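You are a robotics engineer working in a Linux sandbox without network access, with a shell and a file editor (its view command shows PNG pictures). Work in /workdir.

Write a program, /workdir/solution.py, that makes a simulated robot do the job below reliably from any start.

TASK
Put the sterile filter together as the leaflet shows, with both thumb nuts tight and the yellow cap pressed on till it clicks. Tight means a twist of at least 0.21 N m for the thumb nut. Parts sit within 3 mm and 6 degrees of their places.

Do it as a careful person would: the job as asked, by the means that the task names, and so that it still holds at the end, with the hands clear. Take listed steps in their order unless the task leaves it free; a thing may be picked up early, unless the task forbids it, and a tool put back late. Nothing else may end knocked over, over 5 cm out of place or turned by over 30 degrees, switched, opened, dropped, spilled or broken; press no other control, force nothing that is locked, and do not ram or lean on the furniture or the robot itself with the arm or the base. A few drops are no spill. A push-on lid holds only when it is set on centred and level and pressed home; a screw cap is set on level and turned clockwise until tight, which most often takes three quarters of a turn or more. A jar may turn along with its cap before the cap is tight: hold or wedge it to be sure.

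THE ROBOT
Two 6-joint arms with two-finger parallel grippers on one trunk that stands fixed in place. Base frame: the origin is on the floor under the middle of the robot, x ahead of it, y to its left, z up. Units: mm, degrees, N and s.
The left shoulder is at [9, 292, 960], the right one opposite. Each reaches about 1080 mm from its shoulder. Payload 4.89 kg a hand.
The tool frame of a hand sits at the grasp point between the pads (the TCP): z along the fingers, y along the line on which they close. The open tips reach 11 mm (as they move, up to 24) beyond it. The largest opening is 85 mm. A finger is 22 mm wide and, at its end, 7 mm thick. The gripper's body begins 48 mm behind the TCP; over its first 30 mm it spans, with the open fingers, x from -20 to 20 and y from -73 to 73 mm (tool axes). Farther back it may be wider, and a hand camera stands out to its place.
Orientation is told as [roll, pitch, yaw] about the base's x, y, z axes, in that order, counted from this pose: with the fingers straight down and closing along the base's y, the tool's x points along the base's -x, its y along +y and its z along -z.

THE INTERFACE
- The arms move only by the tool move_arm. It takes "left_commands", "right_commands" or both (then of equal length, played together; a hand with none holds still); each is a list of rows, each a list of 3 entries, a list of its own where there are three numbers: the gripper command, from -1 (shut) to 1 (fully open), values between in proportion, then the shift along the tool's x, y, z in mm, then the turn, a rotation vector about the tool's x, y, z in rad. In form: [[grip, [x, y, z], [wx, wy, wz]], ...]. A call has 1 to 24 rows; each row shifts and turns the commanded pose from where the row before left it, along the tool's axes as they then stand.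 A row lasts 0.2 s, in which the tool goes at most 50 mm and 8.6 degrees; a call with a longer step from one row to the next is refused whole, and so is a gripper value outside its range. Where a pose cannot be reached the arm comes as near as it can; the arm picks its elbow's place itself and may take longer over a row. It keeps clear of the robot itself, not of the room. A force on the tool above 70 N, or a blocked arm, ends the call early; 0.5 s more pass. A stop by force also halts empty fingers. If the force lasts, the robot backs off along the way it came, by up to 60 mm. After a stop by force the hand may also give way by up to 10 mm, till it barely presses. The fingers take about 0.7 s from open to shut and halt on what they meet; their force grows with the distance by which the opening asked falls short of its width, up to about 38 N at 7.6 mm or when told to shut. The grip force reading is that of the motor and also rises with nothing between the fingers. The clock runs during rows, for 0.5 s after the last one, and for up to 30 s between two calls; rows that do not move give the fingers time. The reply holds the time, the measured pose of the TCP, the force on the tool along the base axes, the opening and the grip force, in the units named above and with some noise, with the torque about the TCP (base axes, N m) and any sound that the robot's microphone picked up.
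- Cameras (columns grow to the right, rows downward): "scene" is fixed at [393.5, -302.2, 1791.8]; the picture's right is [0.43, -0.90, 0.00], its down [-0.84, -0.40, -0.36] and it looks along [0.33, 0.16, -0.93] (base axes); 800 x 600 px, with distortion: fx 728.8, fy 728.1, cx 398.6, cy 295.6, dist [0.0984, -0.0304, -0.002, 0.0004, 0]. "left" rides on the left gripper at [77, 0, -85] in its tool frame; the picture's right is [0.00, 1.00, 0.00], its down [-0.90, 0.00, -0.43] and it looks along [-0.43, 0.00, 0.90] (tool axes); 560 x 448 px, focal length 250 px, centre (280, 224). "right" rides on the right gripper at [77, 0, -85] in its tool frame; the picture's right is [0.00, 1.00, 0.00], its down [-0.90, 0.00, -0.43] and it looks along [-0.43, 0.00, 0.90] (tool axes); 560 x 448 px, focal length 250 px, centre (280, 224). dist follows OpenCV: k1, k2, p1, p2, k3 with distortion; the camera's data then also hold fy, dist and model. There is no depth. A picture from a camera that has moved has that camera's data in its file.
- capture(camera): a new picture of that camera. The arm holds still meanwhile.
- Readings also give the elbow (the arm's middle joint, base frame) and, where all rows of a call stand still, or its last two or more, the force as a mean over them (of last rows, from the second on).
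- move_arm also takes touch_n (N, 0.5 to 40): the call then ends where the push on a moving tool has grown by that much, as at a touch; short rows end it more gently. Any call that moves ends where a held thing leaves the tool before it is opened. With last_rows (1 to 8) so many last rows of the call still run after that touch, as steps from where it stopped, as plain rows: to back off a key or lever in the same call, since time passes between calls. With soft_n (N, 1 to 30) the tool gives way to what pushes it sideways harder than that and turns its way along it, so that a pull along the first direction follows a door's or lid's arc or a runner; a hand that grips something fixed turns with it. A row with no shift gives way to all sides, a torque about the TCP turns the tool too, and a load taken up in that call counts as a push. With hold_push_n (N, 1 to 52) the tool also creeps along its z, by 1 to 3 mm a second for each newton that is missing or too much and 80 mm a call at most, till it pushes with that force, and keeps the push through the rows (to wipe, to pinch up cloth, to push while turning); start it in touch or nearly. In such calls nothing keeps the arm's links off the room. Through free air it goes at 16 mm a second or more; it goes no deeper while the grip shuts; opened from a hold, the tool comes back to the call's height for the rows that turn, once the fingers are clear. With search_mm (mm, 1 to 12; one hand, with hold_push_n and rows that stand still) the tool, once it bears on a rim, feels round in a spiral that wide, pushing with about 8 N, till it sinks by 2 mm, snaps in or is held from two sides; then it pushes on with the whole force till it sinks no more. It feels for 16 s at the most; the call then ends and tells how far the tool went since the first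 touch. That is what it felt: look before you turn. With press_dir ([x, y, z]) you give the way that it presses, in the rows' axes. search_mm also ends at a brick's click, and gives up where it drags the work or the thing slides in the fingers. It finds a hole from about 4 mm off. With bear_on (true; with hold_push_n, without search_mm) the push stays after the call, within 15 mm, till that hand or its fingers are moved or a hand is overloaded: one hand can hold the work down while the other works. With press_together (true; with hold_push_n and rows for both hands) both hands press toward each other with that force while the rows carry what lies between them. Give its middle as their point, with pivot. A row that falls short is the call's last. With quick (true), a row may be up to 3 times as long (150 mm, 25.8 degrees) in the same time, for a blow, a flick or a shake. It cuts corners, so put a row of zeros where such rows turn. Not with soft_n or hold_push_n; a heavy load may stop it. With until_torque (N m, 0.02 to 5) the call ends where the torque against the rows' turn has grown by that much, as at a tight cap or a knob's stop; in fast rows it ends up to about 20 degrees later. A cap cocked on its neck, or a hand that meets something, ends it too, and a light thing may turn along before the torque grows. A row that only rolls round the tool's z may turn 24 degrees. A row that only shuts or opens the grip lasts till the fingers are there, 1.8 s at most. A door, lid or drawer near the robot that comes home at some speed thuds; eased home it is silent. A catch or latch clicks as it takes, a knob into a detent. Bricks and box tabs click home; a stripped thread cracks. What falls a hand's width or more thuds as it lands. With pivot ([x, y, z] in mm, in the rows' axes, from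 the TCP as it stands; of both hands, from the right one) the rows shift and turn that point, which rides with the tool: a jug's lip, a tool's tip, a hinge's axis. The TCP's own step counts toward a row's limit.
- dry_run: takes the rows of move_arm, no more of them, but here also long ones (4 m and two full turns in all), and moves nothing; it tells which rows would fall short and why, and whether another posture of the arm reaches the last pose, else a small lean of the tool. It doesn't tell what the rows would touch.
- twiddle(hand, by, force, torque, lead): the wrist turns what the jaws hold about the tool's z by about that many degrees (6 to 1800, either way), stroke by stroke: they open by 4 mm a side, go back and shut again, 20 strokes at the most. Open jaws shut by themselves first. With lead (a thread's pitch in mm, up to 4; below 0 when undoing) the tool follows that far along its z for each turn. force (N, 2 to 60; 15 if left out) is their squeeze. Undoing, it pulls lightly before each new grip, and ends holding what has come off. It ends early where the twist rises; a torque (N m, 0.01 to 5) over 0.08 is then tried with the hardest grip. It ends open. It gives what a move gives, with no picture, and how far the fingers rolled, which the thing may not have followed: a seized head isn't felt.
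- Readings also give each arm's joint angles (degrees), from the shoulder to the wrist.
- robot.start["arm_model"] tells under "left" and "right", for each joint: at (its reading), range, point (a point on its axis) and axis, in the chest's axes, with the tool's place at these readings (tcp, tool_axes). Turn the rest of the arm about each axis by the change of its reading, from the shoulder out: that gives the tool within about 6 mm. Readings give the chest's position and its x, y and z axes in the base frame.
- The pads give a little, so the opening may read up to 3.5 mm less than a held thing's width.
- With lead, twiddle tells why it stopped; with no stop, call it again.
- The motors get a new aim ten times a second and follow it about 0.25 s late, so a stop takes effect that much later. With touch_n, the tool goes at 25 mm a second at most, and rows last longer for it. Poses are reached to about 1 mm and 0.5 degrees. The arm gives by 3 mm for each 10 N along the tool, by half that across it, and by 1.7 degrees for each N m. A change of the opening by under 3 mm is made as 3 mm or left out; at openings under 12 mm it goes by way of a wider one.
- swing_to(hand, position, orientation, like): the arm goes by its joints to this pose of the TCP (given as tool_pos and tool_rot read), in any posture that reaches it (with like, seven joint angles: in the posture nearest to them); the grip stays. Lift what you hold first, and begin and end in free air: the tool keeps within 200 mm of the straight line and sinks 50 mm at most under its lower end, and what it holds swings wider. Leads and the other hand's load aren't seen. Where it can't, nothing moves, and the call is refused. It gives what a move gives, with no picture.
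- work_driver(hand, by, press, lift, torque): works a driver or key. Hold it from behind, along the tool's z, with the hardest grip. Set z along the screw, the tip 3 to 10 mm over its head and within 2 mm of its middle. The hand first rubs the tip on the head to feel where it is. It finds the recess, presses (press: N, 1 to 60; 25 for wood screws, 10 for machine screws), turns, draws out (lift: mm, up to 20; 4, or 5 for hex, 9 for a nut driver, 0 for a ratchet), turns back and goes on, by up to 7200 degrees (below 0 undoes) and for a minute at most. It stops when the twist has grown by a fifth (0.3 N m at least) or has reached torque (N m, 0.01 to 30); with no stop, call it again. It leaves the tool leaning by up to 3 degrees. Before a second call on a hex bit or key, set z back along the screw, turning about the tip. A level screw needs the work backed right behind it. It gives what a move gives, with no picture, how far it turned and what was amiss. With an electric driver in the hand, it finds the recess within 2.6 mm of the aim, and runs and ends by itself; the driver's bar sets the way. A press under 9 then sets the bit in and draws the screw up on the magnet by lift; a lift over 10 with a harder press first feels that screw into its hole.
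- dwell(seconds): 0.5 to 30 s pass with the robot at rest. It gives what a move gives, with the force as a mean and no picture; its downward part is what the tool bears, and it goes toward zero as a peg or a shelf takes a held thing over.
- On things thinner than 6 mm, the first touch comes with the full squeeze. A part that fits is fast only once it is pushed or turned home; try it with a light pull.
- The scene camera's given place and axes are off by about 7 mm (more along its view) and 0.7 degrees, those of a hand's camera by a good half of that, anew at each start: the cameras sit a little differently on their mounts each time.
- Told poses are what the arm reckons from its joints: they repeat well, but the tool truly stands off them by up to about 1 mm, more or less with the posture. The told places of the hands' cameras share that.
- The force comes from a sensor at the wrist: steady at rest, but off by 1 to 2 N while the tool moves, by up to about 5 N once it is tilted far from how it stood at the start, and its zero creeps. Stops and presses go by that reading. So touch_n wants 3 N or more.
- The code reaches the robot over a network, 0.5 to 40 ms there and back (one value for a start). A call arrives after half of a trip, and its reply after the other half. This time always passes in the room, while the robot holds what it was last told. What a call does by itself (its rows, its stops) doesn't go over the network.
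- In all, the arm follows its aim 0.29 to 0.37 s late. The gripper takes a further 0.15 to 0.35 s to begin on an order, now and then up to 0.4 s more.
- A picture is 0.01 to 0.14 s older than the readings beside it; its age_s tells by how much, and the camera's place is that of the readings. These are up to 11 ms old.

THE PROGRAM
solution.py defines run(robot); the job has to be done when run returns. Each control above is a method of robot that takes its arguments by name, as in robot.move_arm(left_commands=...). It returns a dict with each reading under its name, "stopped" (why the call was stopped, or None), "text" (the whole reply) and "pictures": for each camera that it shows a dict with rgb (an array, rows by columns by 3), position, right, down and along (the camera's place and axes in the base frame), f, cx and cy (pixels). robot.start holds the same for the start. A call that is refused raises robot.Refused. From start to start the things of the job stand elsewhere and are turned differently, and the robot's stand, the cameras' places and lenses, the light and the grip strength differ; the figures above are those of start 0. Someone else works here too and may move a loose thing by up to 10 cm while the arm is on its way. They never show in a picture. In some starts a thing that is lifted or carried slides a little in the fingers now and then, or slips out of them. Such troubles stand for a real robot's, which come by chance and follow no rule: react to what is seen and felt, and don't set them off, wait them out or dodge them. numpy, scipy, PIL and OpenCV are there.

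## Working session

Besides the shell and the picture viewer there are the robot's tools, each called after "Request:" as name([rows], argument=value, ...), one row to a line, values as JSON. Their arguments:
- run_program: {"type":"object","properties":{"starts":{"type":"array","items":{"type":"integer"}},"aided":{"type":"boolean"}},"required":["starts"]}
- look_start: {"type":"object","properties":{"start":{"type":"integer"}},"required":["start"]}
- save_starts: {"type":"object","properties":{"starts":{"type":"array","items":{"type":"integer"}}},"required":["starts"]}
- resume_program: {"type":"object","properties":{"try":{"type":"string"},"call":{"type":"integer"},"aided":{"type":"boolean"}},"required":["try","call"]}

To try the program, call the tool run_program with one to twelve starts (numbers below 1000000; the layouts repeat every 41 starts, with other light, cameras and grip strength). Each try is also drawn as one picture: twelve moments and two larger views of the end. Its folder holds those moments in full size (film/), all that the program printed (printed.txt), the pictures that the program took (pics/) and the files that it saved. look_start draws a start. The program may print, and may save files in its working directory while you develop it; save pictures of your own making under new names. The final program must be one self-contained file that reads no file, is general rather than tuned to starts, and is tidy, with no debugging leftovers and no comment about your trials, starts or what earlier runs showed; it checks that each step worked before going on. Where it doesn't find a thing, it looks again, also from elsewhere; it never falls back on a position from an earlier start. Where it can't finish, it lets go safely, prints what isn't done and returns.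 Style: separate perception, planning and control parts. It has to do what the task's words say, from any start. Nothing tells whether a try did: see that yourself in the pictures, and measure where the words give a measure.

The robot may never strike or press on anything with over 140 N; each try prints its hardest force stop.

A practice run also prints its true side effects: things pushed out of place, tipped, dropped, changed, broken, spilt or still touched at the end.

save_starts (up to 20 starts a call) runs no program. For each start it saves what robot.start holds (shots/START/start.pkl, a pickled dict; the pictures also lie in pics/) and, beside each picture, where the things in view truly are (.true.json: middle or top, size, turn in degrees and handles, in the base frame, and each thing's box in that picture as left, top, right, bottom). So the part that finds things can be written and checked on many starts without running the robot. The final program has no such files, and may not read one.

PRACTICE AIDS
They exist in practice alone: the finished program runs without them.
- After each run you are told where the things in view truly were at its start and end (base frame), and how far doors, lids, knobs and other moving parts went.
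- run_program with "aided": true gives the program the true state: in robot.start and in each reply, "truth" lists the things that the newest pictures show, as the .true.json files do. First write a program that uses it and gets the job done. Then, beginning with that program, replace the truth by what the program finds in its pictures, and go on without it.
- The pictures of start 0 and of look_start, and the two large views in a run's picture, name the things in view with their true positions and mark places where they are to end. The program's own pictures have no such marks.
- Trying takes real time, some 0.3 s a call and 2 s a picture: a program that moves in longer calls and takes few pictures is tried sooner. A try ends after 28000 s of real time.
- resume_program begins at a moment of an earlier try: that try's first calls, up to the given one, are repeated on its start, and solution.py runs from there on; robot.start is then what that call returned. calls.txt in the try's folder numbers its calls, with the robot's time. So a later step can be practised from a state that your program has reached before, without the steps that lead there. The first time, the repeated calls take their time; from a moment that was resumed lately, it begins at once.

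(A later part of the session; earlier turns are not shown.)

View /workdir/tmp/a.png

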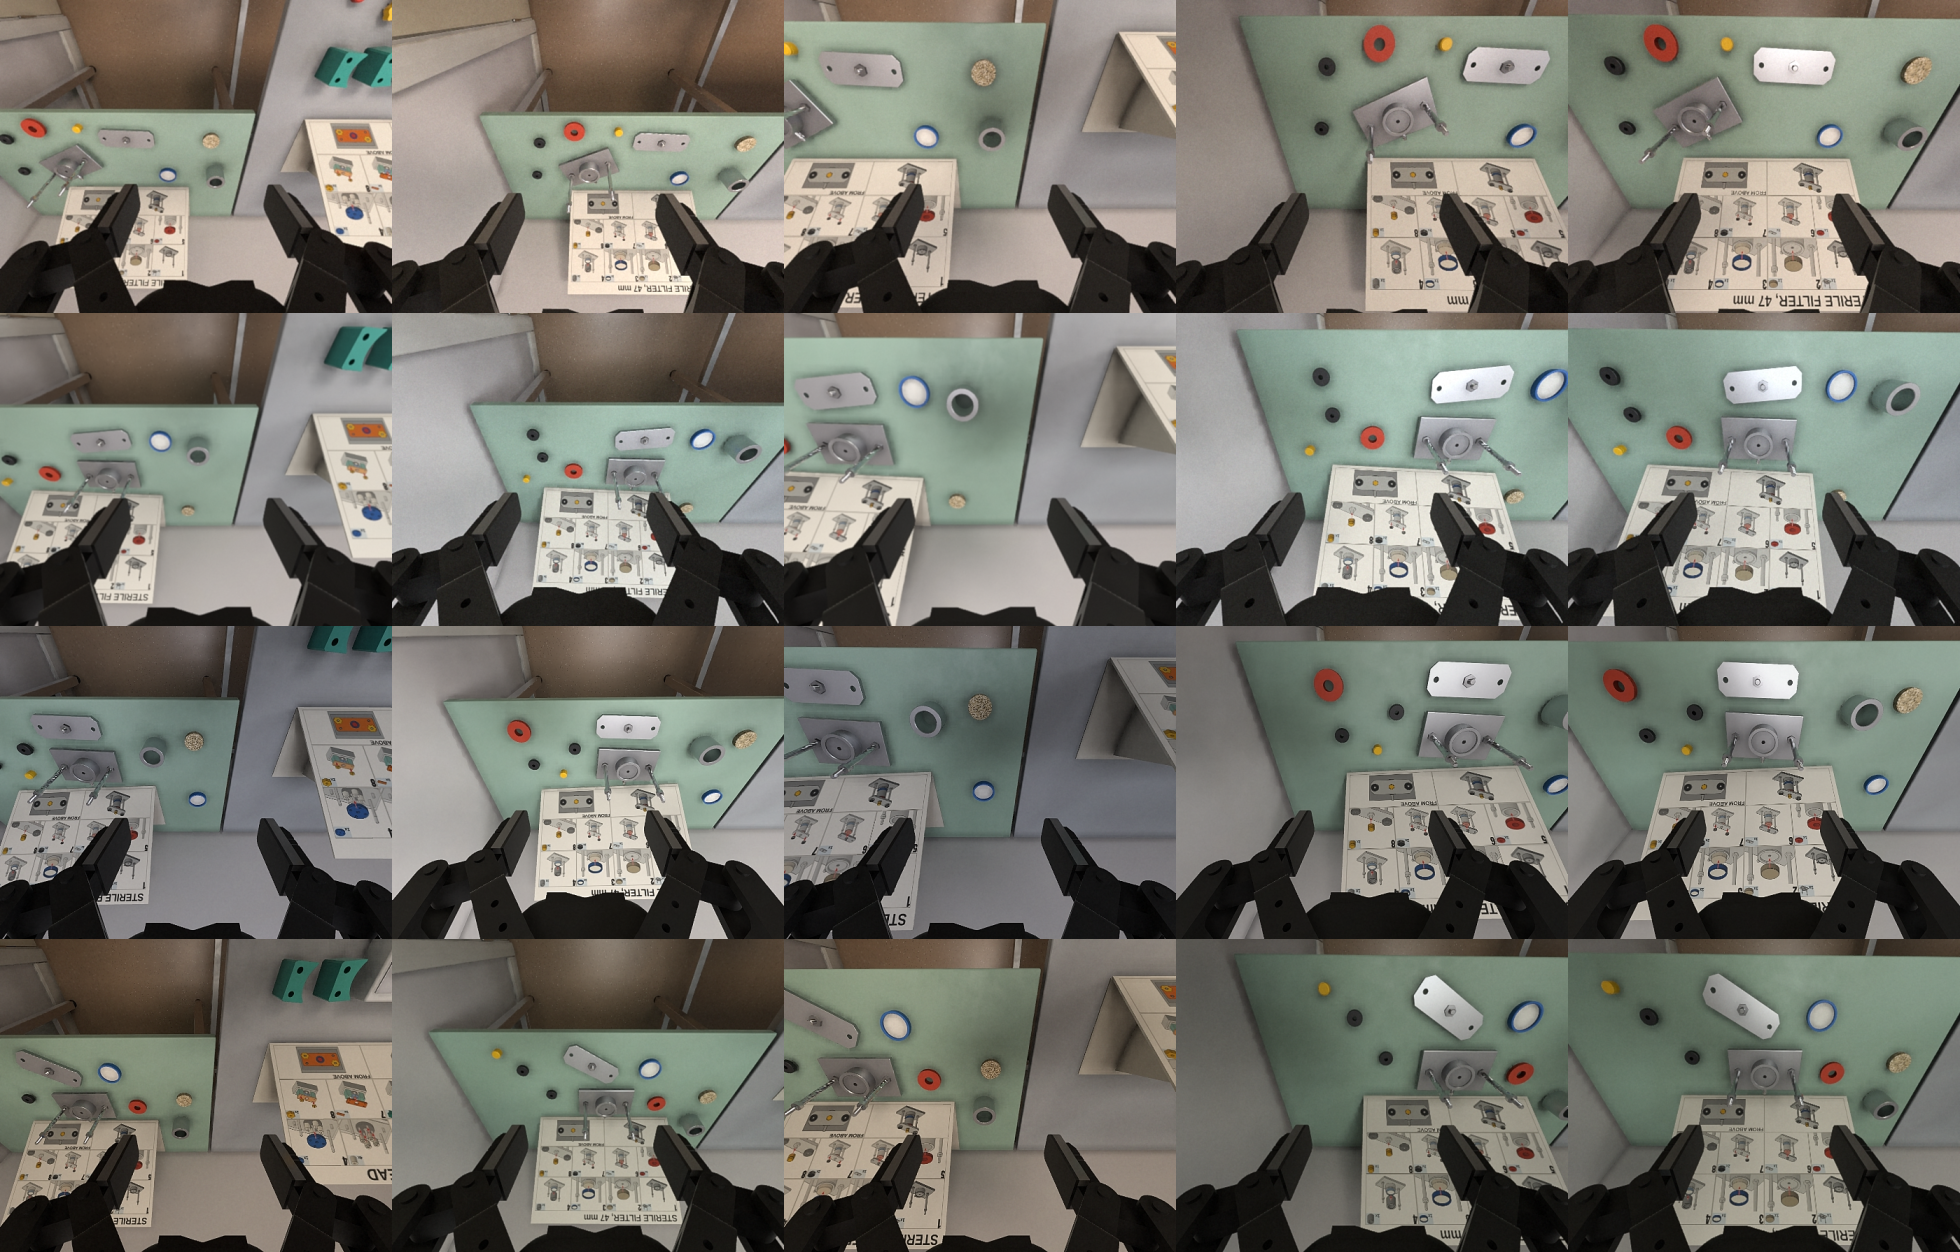

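Request:
run_program(starts=[41,43,48,55,58,60,61,63,64,66,67,69], aided=true)

```text
start 41: the program ran to its end; ended at 6 s after 8 calls; force stops 0; side effects: none; picture: runs/010_start41/film.png
truly, at the start (base frame, mm): filter base middle [750.0, -196.0, 813.0], turned -95.0 degrees; porous support disc middle [777.0, 36.0, 747.0], turned -62.0 degrees; membrane ring middle [631.0, 67.0, 747.0], turned -129.0 degrees; filter barrel middle [761.0, 167.0, 767.0], turned 11.0 degrees; stepped seal middle [944.0, -441.0, 747.0], turned -161.0 degrees; head plate middle [614.0, -141.0, 754.0], turned -89.0 degrees; thumb nut middle [696.0, -427.0, 748.0], turned 40.0 degrees; thumb nut middle [716.0, -350.0, 748.0], turned 166.0 degrees; inlet cap middle [796.0, -432.0, 749.0], turned 143.0 degrees
truly, at the end (base frame, mm): filter base middle [750.0, -196.0, 813.0], turned -95.0 degrees; porous support disc middle [777.0, 36.0, 747.0], turned -62.0 degrees; membrane ring middle [631.0, 67.0, 747.0], turned -129.0 degrees; filter barrel middle [761.0, 167.0, 767.0], turned 11.0 degrees; stepped seal middle [944.0, -441.0, 747.0], turned -161.0 degrees; head plate middle [614.0, -141.0, 754.0], turned -89.0 degrees; thumb nut middle [696.0, -427.0, 748.0], turned 40.0 degrees; thumb nut middle [716.0, -350.0, 748.0], turned 166.0 degrees; inlet cap middle [796.0, -432.0, 749.0], turned 143.0 degrees; filter leaflet middle [939.0, -160.0, 873.0], turned -90.0 degrees; pump leaflet middle [669.0, 560.0, 873.0], turned -90.0 degrees
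#3 table 565.5177024456257 -574.5669865141185

start 43: the program ran to its end; ended at 7 s after 8 calls; force stops 0; side effects: none; picture: runs/010_start43/film.png
truly, at the start (base frame, mm): filter base middle [872.0, -210.0, 813.0], turned -90.0 degrees; porous support disc middle [757.0, -225.0, 747.0], turned -133.0 degrees; membrane ring middle [754.0, -106.0, 747.0], turned -41.0 degrees; filter barrel middle [803.0, 85.0, 767.0], turned 101.0 degrees; stepped seal middle [876.0, -422.0, 747.0], turned -30.0 degrees; head plate middle [759.0, -474.0, 754.0], turned 60.0 degrees; thumb nut middle [877.0, -339.0, 748.0], turned 179.0 degrees; thumb nut middle [706.0, -351.0, 748.0], turned 73.0 degrees; inlet cap middle [775.0, -334.0, 749.0], turned 20.0 degrees; track shoe middle [545.0, 301.0, 768.0], turned -95.0 degrees; retaining cap middle [440.0, 295.0, 747.0], turned 90.0 degrees
truly, at the end (base frame, mm): filter base middle [872.0, -210.0, 813.0], turned -90.0 degrees; porous support disc middle [757.0, -225.0, 747.0], turned -133.0 degrees; membrane ring middle [754.0, -106.0, 747.0], turned -41.0 degrees; filter barrel middle [803.0, 85.0, 767.0], turned 101.0 degrees; stepped seal middle [876.0, -422.0, 747.0], turned -30.0 degrees; head plate middle [759.0, -474.0, 754.0], turned 60.0 degrees; thumb nut middle [877.0, -339.0, 748.0], turned 179.0 degrees; thumb nut middle [706.0, -351.0, 748.0], turned 73.0 degrees; inlet cap middle [775.0, -334.0, 749.0], turned 20.0 degrees; filter leaflet middle [1039.0, -231.0, 873.0], turned -90.0 degrees; pump leaflet middle [769.0, 510.0, 873.0], turned -90.0 degrees
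#3 table 646.3098144449991 -624.3862679681181

start 48: the program ran to its end; ended at 8 s after 8 calls; force stops 0; side effects: none; picture: runs/010_start48/film.png
truly, at the start (base frame, mm): filter base middle [855.0, -181.0, 813.0], turned -89.0 degrees; porous support disc middle [715.0, 120.0, 747.0], turned 78.0 degrees; membrane ring middle [872.0, 39.0, 747.0], turned -150.0 degrees; filter barrel middle [1000.0, 89.0, 767.0], turned -152.0 degrees; stepped seal middle [862.0, -350.0, 747.0], turned -83.0 degrees; head plate middle [744.0, -52.0, 754.0], turned -84.0 degrees; thumb nut middle [793.0, -419.0, 748.0], turned 120.0 degrees; thumb nut middle [835.0, -515.0, 748.0], turned 111.0 degrees; inlet cap middle [744.0, -222.0, 749.0], turned 180.0 degrees; track shoe middle [546.0, 351.0, 768.0], turned -95.0 degrees; retaining cap middle [440.0, 345.0, 747.0], turned 90.0 degrees; door middle [100.0, -622.0, 999.0], turned to 0.0 degrees (shut 0.0, open 100.0); track shoe middle [545.0, 429.0, 768.0], turned -86.0 degrees; star nut middle [460.0, 415.0, 748.0], turned 90.0 degrees
truly, at the end (base frame, mm): filter base middle [855.0, -181.0, 813.0], turned -89.0 degrees; porous support disc middle [715.0, 120.0, 747.0], turned 78.0 degrees; membrane ring middle [872.0, 39.0, 747.0], turned -150.0 degrees; filter barrel middle [1000.0, 89.0, 767.0], turned -152.0 degrees; stepped seal middle [862.0, -350.0, 747.0], turned -83.0 degrees; head plate middle [744.0, -52.0, 754.0], turned -84.0 degrees; thumb nut middle [793.0, -419.0, 748.0], turned 120.0 degrees; thumb nut middle [835.0, -515.0, 748.0], turned 111.0 degrees; inlet cap middle [744.0, -222.0, 749.0], turned 180.0 degrees; filter leaflet middle [1029.0, -201.0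, 873.0], turned -91.0 degrees
truly, parts that move: door turns from 0 (shut) to 100 (open) degrees: 0 at the start, 0 to 0 on the way, 0 at the end
#3 table 650.0437091737115 -585.2407572991476

start 55: the program ran to its end; ended at 7 s after 8 calls; force stops 0; side effects: none; picture: runs/010_start55/film.png
truly, at the start (base frame, mm): filter base middle [872.0, -210.0, 813.0], turned -90.0 degrees; porous support disc middle [879.0, 59.0, 747.0], turned 166.0 degrees; membrane ring middle [734.0, -97.0, 747.0], turned 174.0 degrees; filter barrel middle [821.0, -38.0, 767.0], turned -144.0 degrees; stepped seal middle [777.0, -442.0, 747.0], turned -154.0 degrees; head plate middle [752.0, -234.0, 754.0], turned 71.0 degrees; thumb nut middle [779.0, -353.0, 748.0], turned 34.0 degrees; thumb nut middle [999.0, -475.0, 748.0], turned 180.0 degrees; inlet cap middle [895.0, -480.0, 749.0], turned 70.0 degrees; track shoe middle [545.0, 301.0, 768.0], turned -95.0 degrees; retaining cap middle [440.0, 295.0, 747.0], turned 90.0 degrees
truly, at the end (base frame, mm): filter base middle [872.0, -210.0, 813.0], turned -90.0 degrees; porous support disc middle [879.0, 59.0, 747.0], turned 166.0 degrees; membrane ring middle [734.0, -97.0, 747.0], turned 174.0 degrees; filter barrel middle [821.0, -38.0, 767.0], turned -144.0 degrees; stepped seal middle [777.0, -442.0, 747.0], turned -154.0 degrees; head plate middle [752.0, -234.0, 754.0], turned 71.0 degrees; thumb nut middle [779.0, -353.0, 748.0], turned 34.0 degrees; thumb nut middle [999.0, -475.0, 748.0], turned 180.0 degrees; inlet cap middle [895.0, -480.0, 749.0], turned 70.0 degrees; filter leaflet middle [1039.0, -210.0, 873.0], turned -90.0 degrees; pump leaflet middle [769.0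, 510.0, 873.0], turned -90.0 degrees
#3 table 651.9390767331791 -641.7385959502518

start 58: the program ran to its end; ended at 6 s after 8 calls; force stops 0; side effects: none; picture: runs/010_start58/film.png
truly, at the start (base frame, mm): filter base middle [874.0, -151.0, 813.0], turned -89.0 degrees; porous support disc middle [827.0, 90.0, 747.0], turned -164.0 degrees; membrane ring middle [726.0, 72.0, 747.0], turned 18.0 degrees; filter barrel middle [771.0, -15.0, 767.0], turned 69.0 degrees; stepped seal middle [751.0, -348.0, 747.0], turned -176.0 degrees; head plate middle [745.0, -145.0, 754.0], turned -114.0 degrees; thumb nut middle [849.0, -31.0, 748.0], turned 14.0 degrees; thumb nut middle [846.0, -291.0, 748.0], turned 140.0 degrees; inlet cap middle [973.0, -465.0, 749.0], turned -53.0 degrees; track shoe middle [546.0, 351.0, 768.0], turned -95.0 degrees; retaining cap middle [440.0, 345.0, 747.0], turned 90.0 degrees; track shoe middle [545.0, 429.0, 768.0], turned -86.0 degrees; star nut middle [460.0, 415.0, 748.0], turned 90.0 degrees; star nut middle [388.0, 415.0, 748.0], turned 90.0 degrees
truly, at the end (base frame, mm): filter base middle [874.0, -151.0, 813.0], turned -89.0 degrees; porous support disc middle [827.0, 90.0, 747.0], turned -164.0 degrees; membrane ring middle [726.0, 72.0, 747.0], turned 18.0 degrees; filter barrel middle [771.0, -15.0, 767.0], turned 69.0 degrees; stepped seal middle [751.0, -348.0, 747.0], turned -176.0 degrees; head plate middle [745.0, -145.0, 754.0], turned -114.0 degrees; thumb nut middle [849.0, -31.0, 748.0], turned 14.0 degrees; thumb nut middle [846.0, -291.0, 748.0], turned 140.0 degrees; inlet cap middle [973.0, -465.0, 749.0], turned -53.0 degrees; filter leaflet middle [1039.0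, -160.0, 873.0], turned -90.0 degrees
#3 table 647.9515466099082 -585.0784680015634

start 60: the program ran to its end; ended at 5 s after 8 calls; force stops 0; side effects: none; picture: runs/010_start60/film.png
truly, at the start (base frame, mm): filter base middle [766.0, -181.0, 813.0], turned -82.0 degrees; porous support disc middle [727.0, -321.0, 747.0], turned 5.0 degrees; membrane ring middle [679.0, 1.0, 747.0], turned 60.0 degrees; filter barrel middle [774.0, 7.0, 767.0], turned -32.0 degrees; stepped seal middle [763.0, -435.0, 747.0], turned -115.0 degrees; head plate middle [627.0, -260.0, 754.0], turned 76.0 degrees; thumb nut middle [667.0, -449.0, 748.0], turned 138.0 degrees; thumb nut middle [660.0, -579.0, 748.0], turned -2.0 degrees; inlet cap middle [657.0, -380.0, 749.0], turned 55.0 degrees; track shoe middle [445.0, 301.0, 768.0], turned -95.0 degrees
truly, at the end (base frame, mm): filter base middle [766.0, -181.0, 813.0], turned -82.0 degrees; porous support disc middle [727.0, -321.0, 747.0], turned 5.0 degrees; membrane ring middle [679.0, 1.0, 747.0], turned 60.0 degrees; filter barrel middle [774.0, 7.0, 767.0], turned -32.0 degrees; stepped seal middle [763.0, -435.0, 747.0], turned -115.0 degrees; head plate middle [627.0, -260.0, 754.0], turned 76.0 degrees; thumb nut middle [667.0, -449.0, 748.0], turned 138.0 degrees; thumb nut middle [660.0, -579.0, 748.0], turned -2.0 degrees; inlet cap middle [657.0, -380.0, 749.0], turned 55.0 degrees; filter leaflet middle [944.0, -217.0, 873.0], turned -90.0 degrees; pump leaflet middle [669.0, 510.0, 873.0], turned -90.0 degrees
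#3 table 555.6096032615055 -636.4387189764257

start 61: the program ran to its end; ended at 6 s after 8 calls; force stops 0; side effects: none; picture: runs/010_start61/film.png
truly, at the start (base frame, mm): filter base middle [810.0, -161.0, 813.0], turned -88.0 degrees; porous support disc middle [696.0, 141.0, 747.0], turned -49.0 degrees; membrane ring middle [689.0, -57.0, 747.0], turned -140.0 degrees; filter barrel middle [805.0, 82.0, 767.0], turned -168.0 degrees; stepped seal middle [972.0, -434.0, 747.0], turned -101.0 degrees; head plate middle [669.0, -194.0, 754.0], turned -101.0 degrees; thumb nut middle [701.0, -511.0, 748.0], turned -160.0 degrees; thumb nut middle [675.0, -377.0, 748.0], turned 48.0 degrees; inlet cap middle [766.0, -322.0, 749.0], turned 42.0 degrees; door middle [50.0, -622.0, 999.0], turned to 0.0 degrees (shut 0.0, open 100.0)
truly, at the end (base frame, mm): filter base middle [810.0, -161.0, 813.0], turned -88.0 degrees; porous support disc middle [696.0, 141.0, 747.0], turned -49.0 degrees; membrane ring middle [689.0, -57.0, 747.0], turned -140.0 degrees; filter barrel middle [805.0, 82.0, 767.0], turned -168.0 degrees; stepped seal middle [972.0, -434.0, 747.0], turned -101.0 degrees; head plate middle [669.0, -194.0, 754.0], turned -101.0 degrees; thumb nut middle [701.0, -511.0, 748.0], turned -160.0 degrees; thumb nut middle [675.0, -377.0, 748.0], turned 48.0 degrees; inlet cap middle [766.0, -322.0, 749.0], turned 42.0 degrees; filter leaflet middle [992.0, -115.0, 873.0], turned -88.0 degrees; pump leaflet middle [718.0, 560.0, 873.0], turned -90.0 degrees
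truly, parts that move: door turns from 0 (shut) to 100 (open) degrees: 0 at the start, 0 to 0 on the way, 0 at the end
#3 table 609.9723656525607 -590.3479047469503

start 63: the program ran to its end; ended at 7 s after 8 calls; force stops 0; side effects: none; picture: runs/010_start63/film.png
truly, at the start (base frame, mm): filter base middle [891.0, -159.0, 813.0], turned -174.0 degrees; porous support disc middle [928.0, 27.0, 747.0], turned 2.0 degrees; membrane ring middle [712.0, -61.0, 747.0], turned 62.0 degrees; filter barrel middle [790.0, 30.0, 767.0], turned -86.0 degrees; stepped seal middle [922.0, -314.0, 747.0], turned 34.0 degrees; head plate middle [757.0, -218.0, 754.0], turned -91.0 degrees; thumb nut middle [823.0, -525.0, 748.0], turned 44.0 degrees; thumb nut middle [943.0, -555.0, 748.0], turned -116.0 degrees; inlet cap middle [767.0, -418.0, 749.0], turned 70.0 degrees; track shoe middle [595.0, 301.0, 768.0], turned -95.0 degrees; door middle [150.0, -672.0, 999.0], turned to 0.0 degrees (shut 0.0, open 100.0); retaining cap middle [490.0, 295.0, 747.0], turned 90.0 degrees; track shoe middle [594.0, 379.0, 768.0], turned -86.0 degrees
truly, at the end (base frame, mm): filter base middle [891.0, -159.0, 813.0], turned -174.0 degrees; porous support disc middle [928.0, 27.0, 747.0], turned 2.0 degrees; membrane ring middle [712.0, -61.0, 747.0], turned 62.0 degrees; filter barrel middle [790.0, 30.0, 767.0], turned -86.0 degrees; stepped seal middle [922.0, -314.0, 747.0], turned 34.0 degrees; head plate middle [757.0, -218.0, 754.0], turned -91.0 degrees; thumb nut middle [823.0, -525.0, 748.0], turned 44.0 degrees; thumb nut middle [943.0, -555.0, 748.0], turned -116.0 degrees; inlet cap middle [767.0, -418.0, 749.0], turned 70.0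 degrees; star nut middle [438.0, 365.0, 748.0], turned 90.0 degrees; retaining cap middle [490.0, 295.0, 747.0], turned 90.0 degrees; star nut middle [510.0, 365.0, 748.0], turned 90.0 degrees; track shoe middle [595.0, 301.0, 768.0], turned -95.0 degrees; track shoe middle [594.0, 379.0, 768.0], turned -86.0 degrees; filter leaflet middle [1095.0, -209.0, 873.0], turned -90.0 degrees; pump drive middle [565.0, 510.0, 811.0], turned -90.0 degrees
truly, parts that move: door turns from 0 (shut) to 100 (open) degrees: 0 at the start, 0 to 0 on the way, 0 at the end
#3 table 689.0941709334384 -632.4246321712396

start 64: the program ran to its end; ended at 6 s after 8 calls; force stops 0; side effects: none; picture: runs/010_start64/film.png
truly, at the start (base frame, mm): filter base middle [750.0, -293.0, 813.0], turned -83.0 degrees; porous support disc middle [635.0, -109.0, 747.0], turned -137.0 degrees; membrane ring middle [849.0, 48.0, 747.0], turned 40.0 degrees; filter barrel middle [674.0, -6.0, 767.0], turned -144.0 degrees; stepped seal middle [763.0, -454.0, 747.0], turned 0.0 degrees; head plate middle [626.0, -247.0, 754.0], turned -103.0 degrees; thumb nut middle [704.0, -110.0, 748.0], turned -91.0 degrees; thumb nut middle [904.0, -569.0, 748.0], turned -120.0 degrees; inlet cap middle [701.0, -520.0, 749.0], turned -103.0 degrees; track shoe middle [446.0, 251.0, 768.0], turned -95.0 degrees; track shoe middle [444.0, 329.0, 768.0], turned -86.0 degrees; pump leaflet middle [669.0, 460.0, 873.0], turned -90.0 degrees
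truly, at the end (base frame, mm): filter base middle [750.0, -293.0, 813.0], turned -83.0 degrees; porous support disc middle [635.0, -109.0, 747.0], turned -137.0 degrees; membrane ring middle [849.0, 48.0, 747.0], turned 40.0 degrees; filter barrel middle [674.0, -6.0, 767.0], turned -144.0 degrees; stepped seal middle [763.0, -454.0, 747.0], turned 0.0 degrees; head plate middle [626.0, -247.0, 754.0], turned -103.0 degrees; thumb nut middle [704.0, -110.0, 748.0], turned -91.0 degrees; thumb nut middle [904.0, -569.0, 748.0], turned -120.0 degrees; inlet cap middle [701.0, -520.0, 749.0], turned -103.0 degrees; filter leaflet middle [947.0, -267.0, 873.0], turned -90.0 degrees; pump leaflet middle [669.0, 460.0, 873.0], turned -90.0 degrees
#3 table 557.0629382099947 -679.1113317061076

start 66: the program ran to its end; ended at 6 s after 8 calls; force stops 0; side effects: none; picture: runs/010_start66/film.png
truly, at the start (base frame, mm): filter base middle [904.0, -113.0, 813.0], turned -93.0 degrees; porous support disc middle [872.0, 97.0, 747.0], turned 11.0 degrees; membrane ring middle [786.0, -16.0, 747.0], turned -165.0 degrees; filter barrel middle [962.0, 82.0, 767.0], turned 55.0 degrees; stepped seal middle [865.0, -309.0, 747.0], turned -101.0 degrees; head plate middle [790.0, -160.0, 754.0], turned -87.0 degrees; thumb nut middle [807.0, -488.0, 748.0], turned 133.0 degrees; thumb nut middle [758.0, -306.0, 748.0], turned 57.0 degrees; inlet cap middle [915.0, -372.0, 749.0], turned 22.0 degrees; track shoe middle [596.0, 351.0, 768.0], turned -95.0 degrees; door middle [150.0, -622.0, 999.0], turned to 0.0 degrees (shut 0.0, open 100.0); retaining cap middle [490.0, 345.0, 747.0], turned 90.0 degrees; track shoe middle [595.0, 429.0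, 768.0], turned -86.0 degrees; star nut middle [510.0, 415.0, 748.0], turned 90.0 degrees; star nut middle [438.0, 415.0, 748.0], turned 90.0 degrees
truly, at the end (base frame, mm): filter base middle [904.0, -113.0, 813.0], turned -93.0 degrees; porous support disc middle [872.0, 97.0, 747.0], turned 11.0 degrees; membrane ring middle [786.0, -16.0, 747.0], turned -165.0 degrees; filter barrel middle [962.0, 82.0, 767.0], turned 55.0 degrees; stepped seal middle [865.0, -309.0, 747.0], turned -101.0 degrees; head plate middle [790.0, -160.0, 754.0], turned -87.0 degrees; thumb nut middle [807.0, -488.0, 748.0], turned 133.0 degrees; thumb nut middle [758.0, -306.0, 748.0], turned 57.0 degrees; inlet cap middle [915.0, -372.0, 749.0], turned 22.0 degrees; filter leaflet middle [1085.0, -191.0, 873.0], turned -88.0 degrees
truly, parts that move: door turns from 0 (shut) to 100 (open) degrees: 0 at the start, 0 to 0 on the way, 0 at the end
#3 table 693.7220903370632 -582.5218701987767

start 67: the program ran to its end; ended at 6 s after 8 calls; force stops 0; side effects: none; picture: runs/010_start67/film.png
truly, at the start (base frame, mm): filter base middle [858.0, -196.0, 813.0], turned -98.0 degrees; porous support disc middle [744.0, -63.0, 747.0], turned 175.0 degrees; membrane ring middle [856.0, 117.0, 747.0], turned -85.0 degrees; filter barrel middle [999.0, 73.0, 767.0], turned 110.0 degrees; stepped seal middle [766.0, -511.0, 747.0], turned 130.0 degrees; head plate middle [747.0, -210.0, 754.0], turned 88.0 degrees; thumb nut middle [872.0, -332.0, 748.0], turned -112.0 degrees; thumb nut middle [738.0, -389.0, 748.0], turned -178.0 degrees; inlet cap middle [887.0, -380.0, 749.0], turned -91.0 degrees; track shoe middle [545.0, 301.0,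 768.0], turned -95.0 degrees; retaining cap middle [440.0, 295.0, 747.0], turned 90.0 degrees
truly, at the end (base frame, mm): filter base middle [858.0, -196.0, 813.0], turned -98.0 degrees; porous support disc middle [744.0, -63.0, 747.0], turned 175.0 degrees; membrane ring middle [856.0, 117.0, 747.0], turned -85.0 degrees; filter barrel middle [999.0, 73.0, 767.0], turned 110.0 degrees; stepped seal middle [766.0, -511.0, 747.0], turned 130.0 degrees; head plate middle [747.0, -210.0, 754.0], turned 88.0 degrees; thumb nut middle [872.0, -332.0, 748.0], turned -112.0 degrees; thumb nut middle [738.0, -389.0, 748.0], turned -178.0 degrees; inlet cap middle [887.0, -380.0, 749.0], turned -91.0 degrees; filter leaflet middle [1036.0, -222.0, 873.0], turned -89.0 degrees; pump leaflet middle [769.0, 510.0, 873.0], turned -90.0 degrees
#3 table 648.164209255498 -635.5196605150973

start 69: the program ran to its end; ended at 6 s after 8 calls; force stops 0; side effects: none; picture: runs/010_start69/film.png
truly, at the start (base frame, mm): filter base middle [867.0, -122.0, 813.0], turned -83.0 degrees; porous support disc middle [825.0, 42.0, 747.0], turned 49.0 degrees; membrane ring middle [742.0, -24.0, 747.0], turned 102.0 degrees; filter barrel middle [718.0, 155.0, 767.0], turned -58.0 degrees; stepped seal middle [835.0, -330.0, 747.0], turned -92.0 degrees; head plate middle [739.0, -231.0, 754.0], turned -80.0 degrees; thumb nut middle [781.0, -456.0, 748.0], turned 24.0 degrees; thumb nut middle [758.0, -344.0, 748.0], turned 176.0 degrees; inlet cap middle [700.0, -404.0, 749.0], turned -63.0 degrees; door middle [100.0, -622.0, 999.0], turned to 0.0 degrees (shut 0.0, open 100.0); track shoe middle [545.0, 351.0, 768.0], turned -95.0 degrees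; retaining cap middle [440.0, 345.0, 747.0], turned 90.0 degrees
truly, at the end (base frame, mm): filter base middle [867.0, -122.0, 813.0], turned -83.0 degrees; porous support disc middle [825.0, 42.0, 747.0], turned 49.0 degrees; membrane ring middle [742.0, -24.0, 747.0], turned 102.0 degrees; filter barrel middle [718.0, 155.0, 767.0], turned -58.0 degrees; stepped seal middle [835.0, -330.0, 747.0], turned -92.0 degrees; head plate middle [739.0, -231.0, 754.0], turned -80.0 degrees; thumb nut middle [781.0, -456.0, 748.0], turned 24.0 degrees; thumb nut middle [758.0, -344.0, 748.0], turned 176.0 degrees; inlet cap middle [700.0, -404.0, 749.0], turned -63.0 degrees; filter leaflet middle [1039.0, -160.0, 873.0], turned -90.0 degrees
truly, parts that move: door turns from 0 (shut) to 100 (open) degrees: 0 at the start, 0 to 0 on the way, 0 at the end
#3 table 650.9863949279988 -577.0265321545265
```

```bash
cd /workdir && ls && cat common.py recorder.py lg.py mont.py tl.py && cat solution.py | head -80
```

```text
cal0.py
cal1.py
common.py
dims.py
e1.py
e2.py
e3.py
e4.py
e5.py
lg.py
mont.py
ortho.py
pics
pp.sh
recorder.py
runs
shots
solution.py
src
start0
tl.py
tmp
import numpy as np, pickle, time
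from scipy.spatial.transform import Rotation as Rot
R0=np.diag([-1.,1.,-1.])
def rmat(rpy): return Rot.from_euler('xyz',rpy,degrees=True).as_matrix()@R0
def down(yaw): return rmat([0,0,yaw])
class Arm:
    def __init__(s,robot,side,sh):
        s.r=robot; s.side=side; s.sh=sh; s.grip=1.0
    @property
    def pos(s): return np.array(s.sh['last'][s.side+'_tool_pos'],float)
    @property
    def R(s): return rmat(s.sh['last'][s.side+'_tool_rot'])
    def get(s,k): return s.sh['last'][s.side+'_'+k]
    def send(s,rows,**kw):
        r=s.r.move_arm(**{s.side+'_commands':rows},**kw); s.sh['last']=r; return r
    def rows(s,p,R,step=45,astep=8):
        p0,Ra=s.pos,s.R
        rv=Rot.from_matrix(Ra.T@R).as_rotvec()
        n=int(max(1,np.ceil(np.linalg.norm(p-p0)/step),np.ceil(np.degrees(np.linalg.norm(rv))/astep)))
        out=[]
        for i in range(n):
            Ri=Ra@Rot.from_rotvec(rv*i/n).as_matrix()
            out.append([s.grip,(Ri.T@(p-p0)/n).tolist(),(rv/n).tolist()])
        return out
    def go(s,p,R=None,step=45,**kw):
        p=np.array(p,float); R=s.R if R is None else R
        rows=s.rows(p,R,step)
        for i in range(0,len(rows),24):
            r=s.send(rows[i:i+24],**kw)
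            if r['stopped']: break
        s.show('go %s'%np.round(p,1))
        return r
    def show(s,t):
        r=s.sh['last']
        print(t,'t',r['time'],'pos',s.get('tool_pos'),'rot',s.get('tool_rot'),'F',s.get('force'),'T',s.get('torque'),'w',s.get('width'),s.get('grasp_force'),'stop',r['stopped'], [l for l in r['text'].split('\n') if not l.startswith(('left_','right_','time','chest','pictures','stops so','left joints allow','right joints allow','stopped in'))])
    def open(s,w):
        s.grip=float(np.clip(w/85*2-1,-1,1))
        r=s.send([[s.grip,[0,0,0],[0,0,0]]]); s.show('grip %s'%w); return r


# ---- development only: records every call ----
import pickle as _pk, time as _tm
class _Rec:
    def __init__(s, robot):
        s._r = robot; s.start = robot.start; s.Refused = robot.Refused; s._f = open('log.pkl', 'wb'); s._n = 0
        s._put('start', {}, robot.start)
    def _put(s, name, kw, r):
        r = dict(r)
        r['pictures'] = {k: dict(v, rgb=cv2.imencode('.png', v['rgb'], [cv2.IMWRITE_PNG_COMPRESSION, 1])[1]) for k, v in r.get('pictures', {}).items()}
        _pk.dump((s._n, name, kw, r, _tm.time()), s._f); s._f.flush(); s._n += 1
    def __getattr__(s, name):
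        f = getattr(s._r, name)
        def call(**kw):
            r = f(**kw); s._put(name, kw, r); return r
        return call
_run = run
def run(robot):
    rec = _Rec(robot)
    import builtins
    globals()['print'] = lambda *a, **k: builtins.print('#%d' % (rec._n - 1), *a, **k)
    _run(rec)
import pickle,cv2,glob
def load(d,decode=True):
    out=[]
    with open(d+'/log.pkl','rb') as f:
        while True:
            try: e=pickle.load(f)
            except Exception: break
            if decode:
                for p in e[3]['pictures'].values(): p['rgb']=cv2.imdecode(p['rgb'],1)
            out.append(e)
    return out
def shots(d):
    """(call number, camera, picture, last readings, truth)"""
    last=None
    for n,name,kw,r,t in load(d,False):
        if 'time' in r: last=r
        if name=='capture':
            for c,p in r['pictures'].items():
                p['rgb']=cv2.imdecode(p['rgb'],1); yield n,c,p,last,r.get('truth')
import sys,pickle,numpy as np,cv2
from PIL import Image
def montage(ims,cols,scale,out,labels=None):
    h=max(i.shape[0] for i in ims); w=max(i.shape[1] for i in ims)
    h=int(h*scale); w=int(w*scale); rows=(len(ims)+cols-1)//cols
    W=np.zeros((rows*h,cols*w,3),np.uint8)
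    for k,i in enumerate(ims):
        j=cv2.resize(np.ascontiguousarray(i),(int(i.shape[1]*scale),int(i.shape[0]*scale)),interpolation=cv2.INTER_CUBIC if scale>=1 else cv2.INTER_AREA)
        if labels: cv2.putText(j,str(labels[k]),(4,16),0,0.55,(255,0,255),1,cv2.LINE_AA)
        W[k//cols*h:k//cols*h+j.shape[0],k%cols*w:k%cols*w+j.shape[1]]=j
    Image.fromarray(W).save(out)
import json,pickle,numpy as np
def truth(s):
    seen=set(); out=[]
    for c in ['scene','left','right']:
        for t in json.load(open(f'/workdir/shots/{s}/pics/000_{c}.true.json'))['things']:
            k=(t['name'],str(t.get('centre',t.get('top'))))
            if k in seen: continue
            seen.add(k); out.append(t|{'c':c})
    return out
def start(s): return pickle.load(open(f'/workdir/shots/{s}/start.pkl','rb'))
import numpy as np, pickle, time
from scipy.spatial.transform import Rotation as Rot
R0=np.diag([-1.,1.,-1.])
def rmat(rpy): return Rot.from_euler('xyz',rpy,degrees=True).as_matrix()@R0
def down(yaw): return rmat([0,0,yaw])
class Arm:
    def __init__(s,robot,side,sh):
        s.r=robot; s.side=side; s.sh=sh; s.grip=1.0
    @property
    def pos(s): return np.array(s.sh['last'][s.side+'_tool_pos'],float)
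    @property
    def R(s): return rmat(s.sh['last'][s.side+'_tool_rot'])
    def get(s,k): return s.sh['last'][s.side+'_'+k]
    def send(s,rows,**kw):
        r=s.r.move_arm(**{s.side+'_commands':rows},**kw); s.sh['last']=r; return r
    def rows(s,p,R,step=45,astep=8):
        p0,Ra=s.pos,s.R
        rv=Rot.from_matrix(Ra.T@R).as_rotvec()
        n=int(max(1,np.ceil(np.linalg.norm(p-p0)/step),np.ceil(np.degrees(np.linalg.norm(rv))/astep)))
        out=[]
        for i in range(n):
            Ri=Ra@Rot.from_rotvec(rv*i/n).as_matrix()
            out.append([s.grip,(Ri.T@(p-p0)/n).tolist(),(rv/n).tolist()])
        return out
    def go(s,p,R=None,step=45,**kw):
        p=np.array(p,float); R=s.R if R is None else R
        rows=s.rows(p,R,step)
        for i in range(0,len(rows),24):
            r=s.send(rows[i:i+24],**kw)
            if r['stopped']: break
        s.show('go %s'%np.round(p,1))
        return r
    def show(s,t):
        r=s.sh['last']
        print(t,'t',r['time'],'pos',s.get('tool_pos'),'rot',s.get('tool_rot'),'F',s.get('force'),'T',s.get('torque'),'w',s.get('width'),s.get('grasp_force'),'stop',r['stopped'], [l for l in r['text'].split('\n') if not l.startswith(('left_','right_','time','chest','pictures','stops so','left joints allow','right joints allow','stopped in'))])
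    def open(s,w):
        s.grip=float(np.clip(w/85*2-1,-1,1))
        r=s.send([[s.grip,[0,0,0],[0,0,0]]]); s.show('grip %s'%w); return r
import cv2
def run(robot):
    sh={'last':robot.start}
    L=Arm(robot,'left',sh); A=Arm(robot,'right',sh); Arm.show=lambda s,t:None
    def both(pl,Rl,pr,Rr):
        a=L.rows(np.array(pl,float),Rl); b=A.rows(np.array(pr,float),Rr); n=max(len(a),len(b)); z=[[1,[0,0,0],[0,0,0]]]
        sh['last']=robot.move_arm(left_commands=a+z*(n-len(a)),right_commands=b+z*(n-len(b)))
        if sh['last']['stopped']: print(sh['last']['stopped'])
    both([600,80,1080],rmat([0,-15,0]),[600,-310,1080],rmat([0,-15,0]))
    robot.capture(camera='left'); p=robot.capture(camera='right')['pictures']['right']
    f=np.log(cv2.GaussianBlur(p['rgb'].astype(np.float32),(0,0),1.5)+8); g=f[...,1]-0.5*(f[...,0]+f[...,2])
    m=(g>np.percentile(g[150:270,200:400],75)-0.055).astype(np.uint8); m[272:]=0
    n,lab,st,_=cv2.connectedComponentsWithStats(cv2.morphologyEx(m,cv2.MORPH_OPEN,np.ones((5,5)))); v,u=np.nonzero(lab==1+st[1:,4].argmax())
    d=np.c_[(u-280)/250,(v-224)/250,u*0+1]@np.array([p['right'],p['down'],p['along']]); X=p['position']+d*((740-p['position'][2])/d[:,2:])
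    fr=np.clip(X[:,0].min(),550,720); ri=np.clip(X[:,1].min(),-690,-570); print('table',X[:,0].min(),X[:,1].min())
    both([fr+125,ri+700,1045],rmat([0,-8,0]),[fr+135,ri+230,1045],rmat([0,-8,0]))
    robot.capture(camera='left'); robot.capture(camera='right')
    both([450,330,1060],rmat([0,0,0]),[fr+135,ri+420,1045],rmat([0,-8,0]))
    robot.capture(camera='right')


# ---- development only: records every call ----
import pickle as _pk, time as _tm
class _Rec:
    def __init__(s, robot):
        s._r = robot; s.start = robot.start; s.Refused = robot.Refused; s._f = open('log.pkl', 'wb'); s._n = 0
        s._put('start', {}, robot.start)
    def _put(s, name, kw, r):
        r = dict(r)
        r['pictures'] = {k: dict(v, rgb=cv2.imencode('.png', v['rgb'], [cv2.IMWRITE_PNG_COMPRESSION, 1])[1]) for k, v in r.get('pictures', {}).items()}
        _pk.dump((s._n, name, kw, r, _tm.time()), s._f); s._f.flush(); s._n += 1
    def __getattr__(s, name):
        f = getattr(s._r, name)
        def call(**kw):
            r = f(**kw); s._put(name, kw, r); return r
        return call
_run = run
def run(robot):
    rec = _Rec(robot)
    import builtins
    globals()['print'] = lambda *a, **k: builtins.print('#%d' % (rec._n - 1), *a, **k)
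    _run(rec)
```

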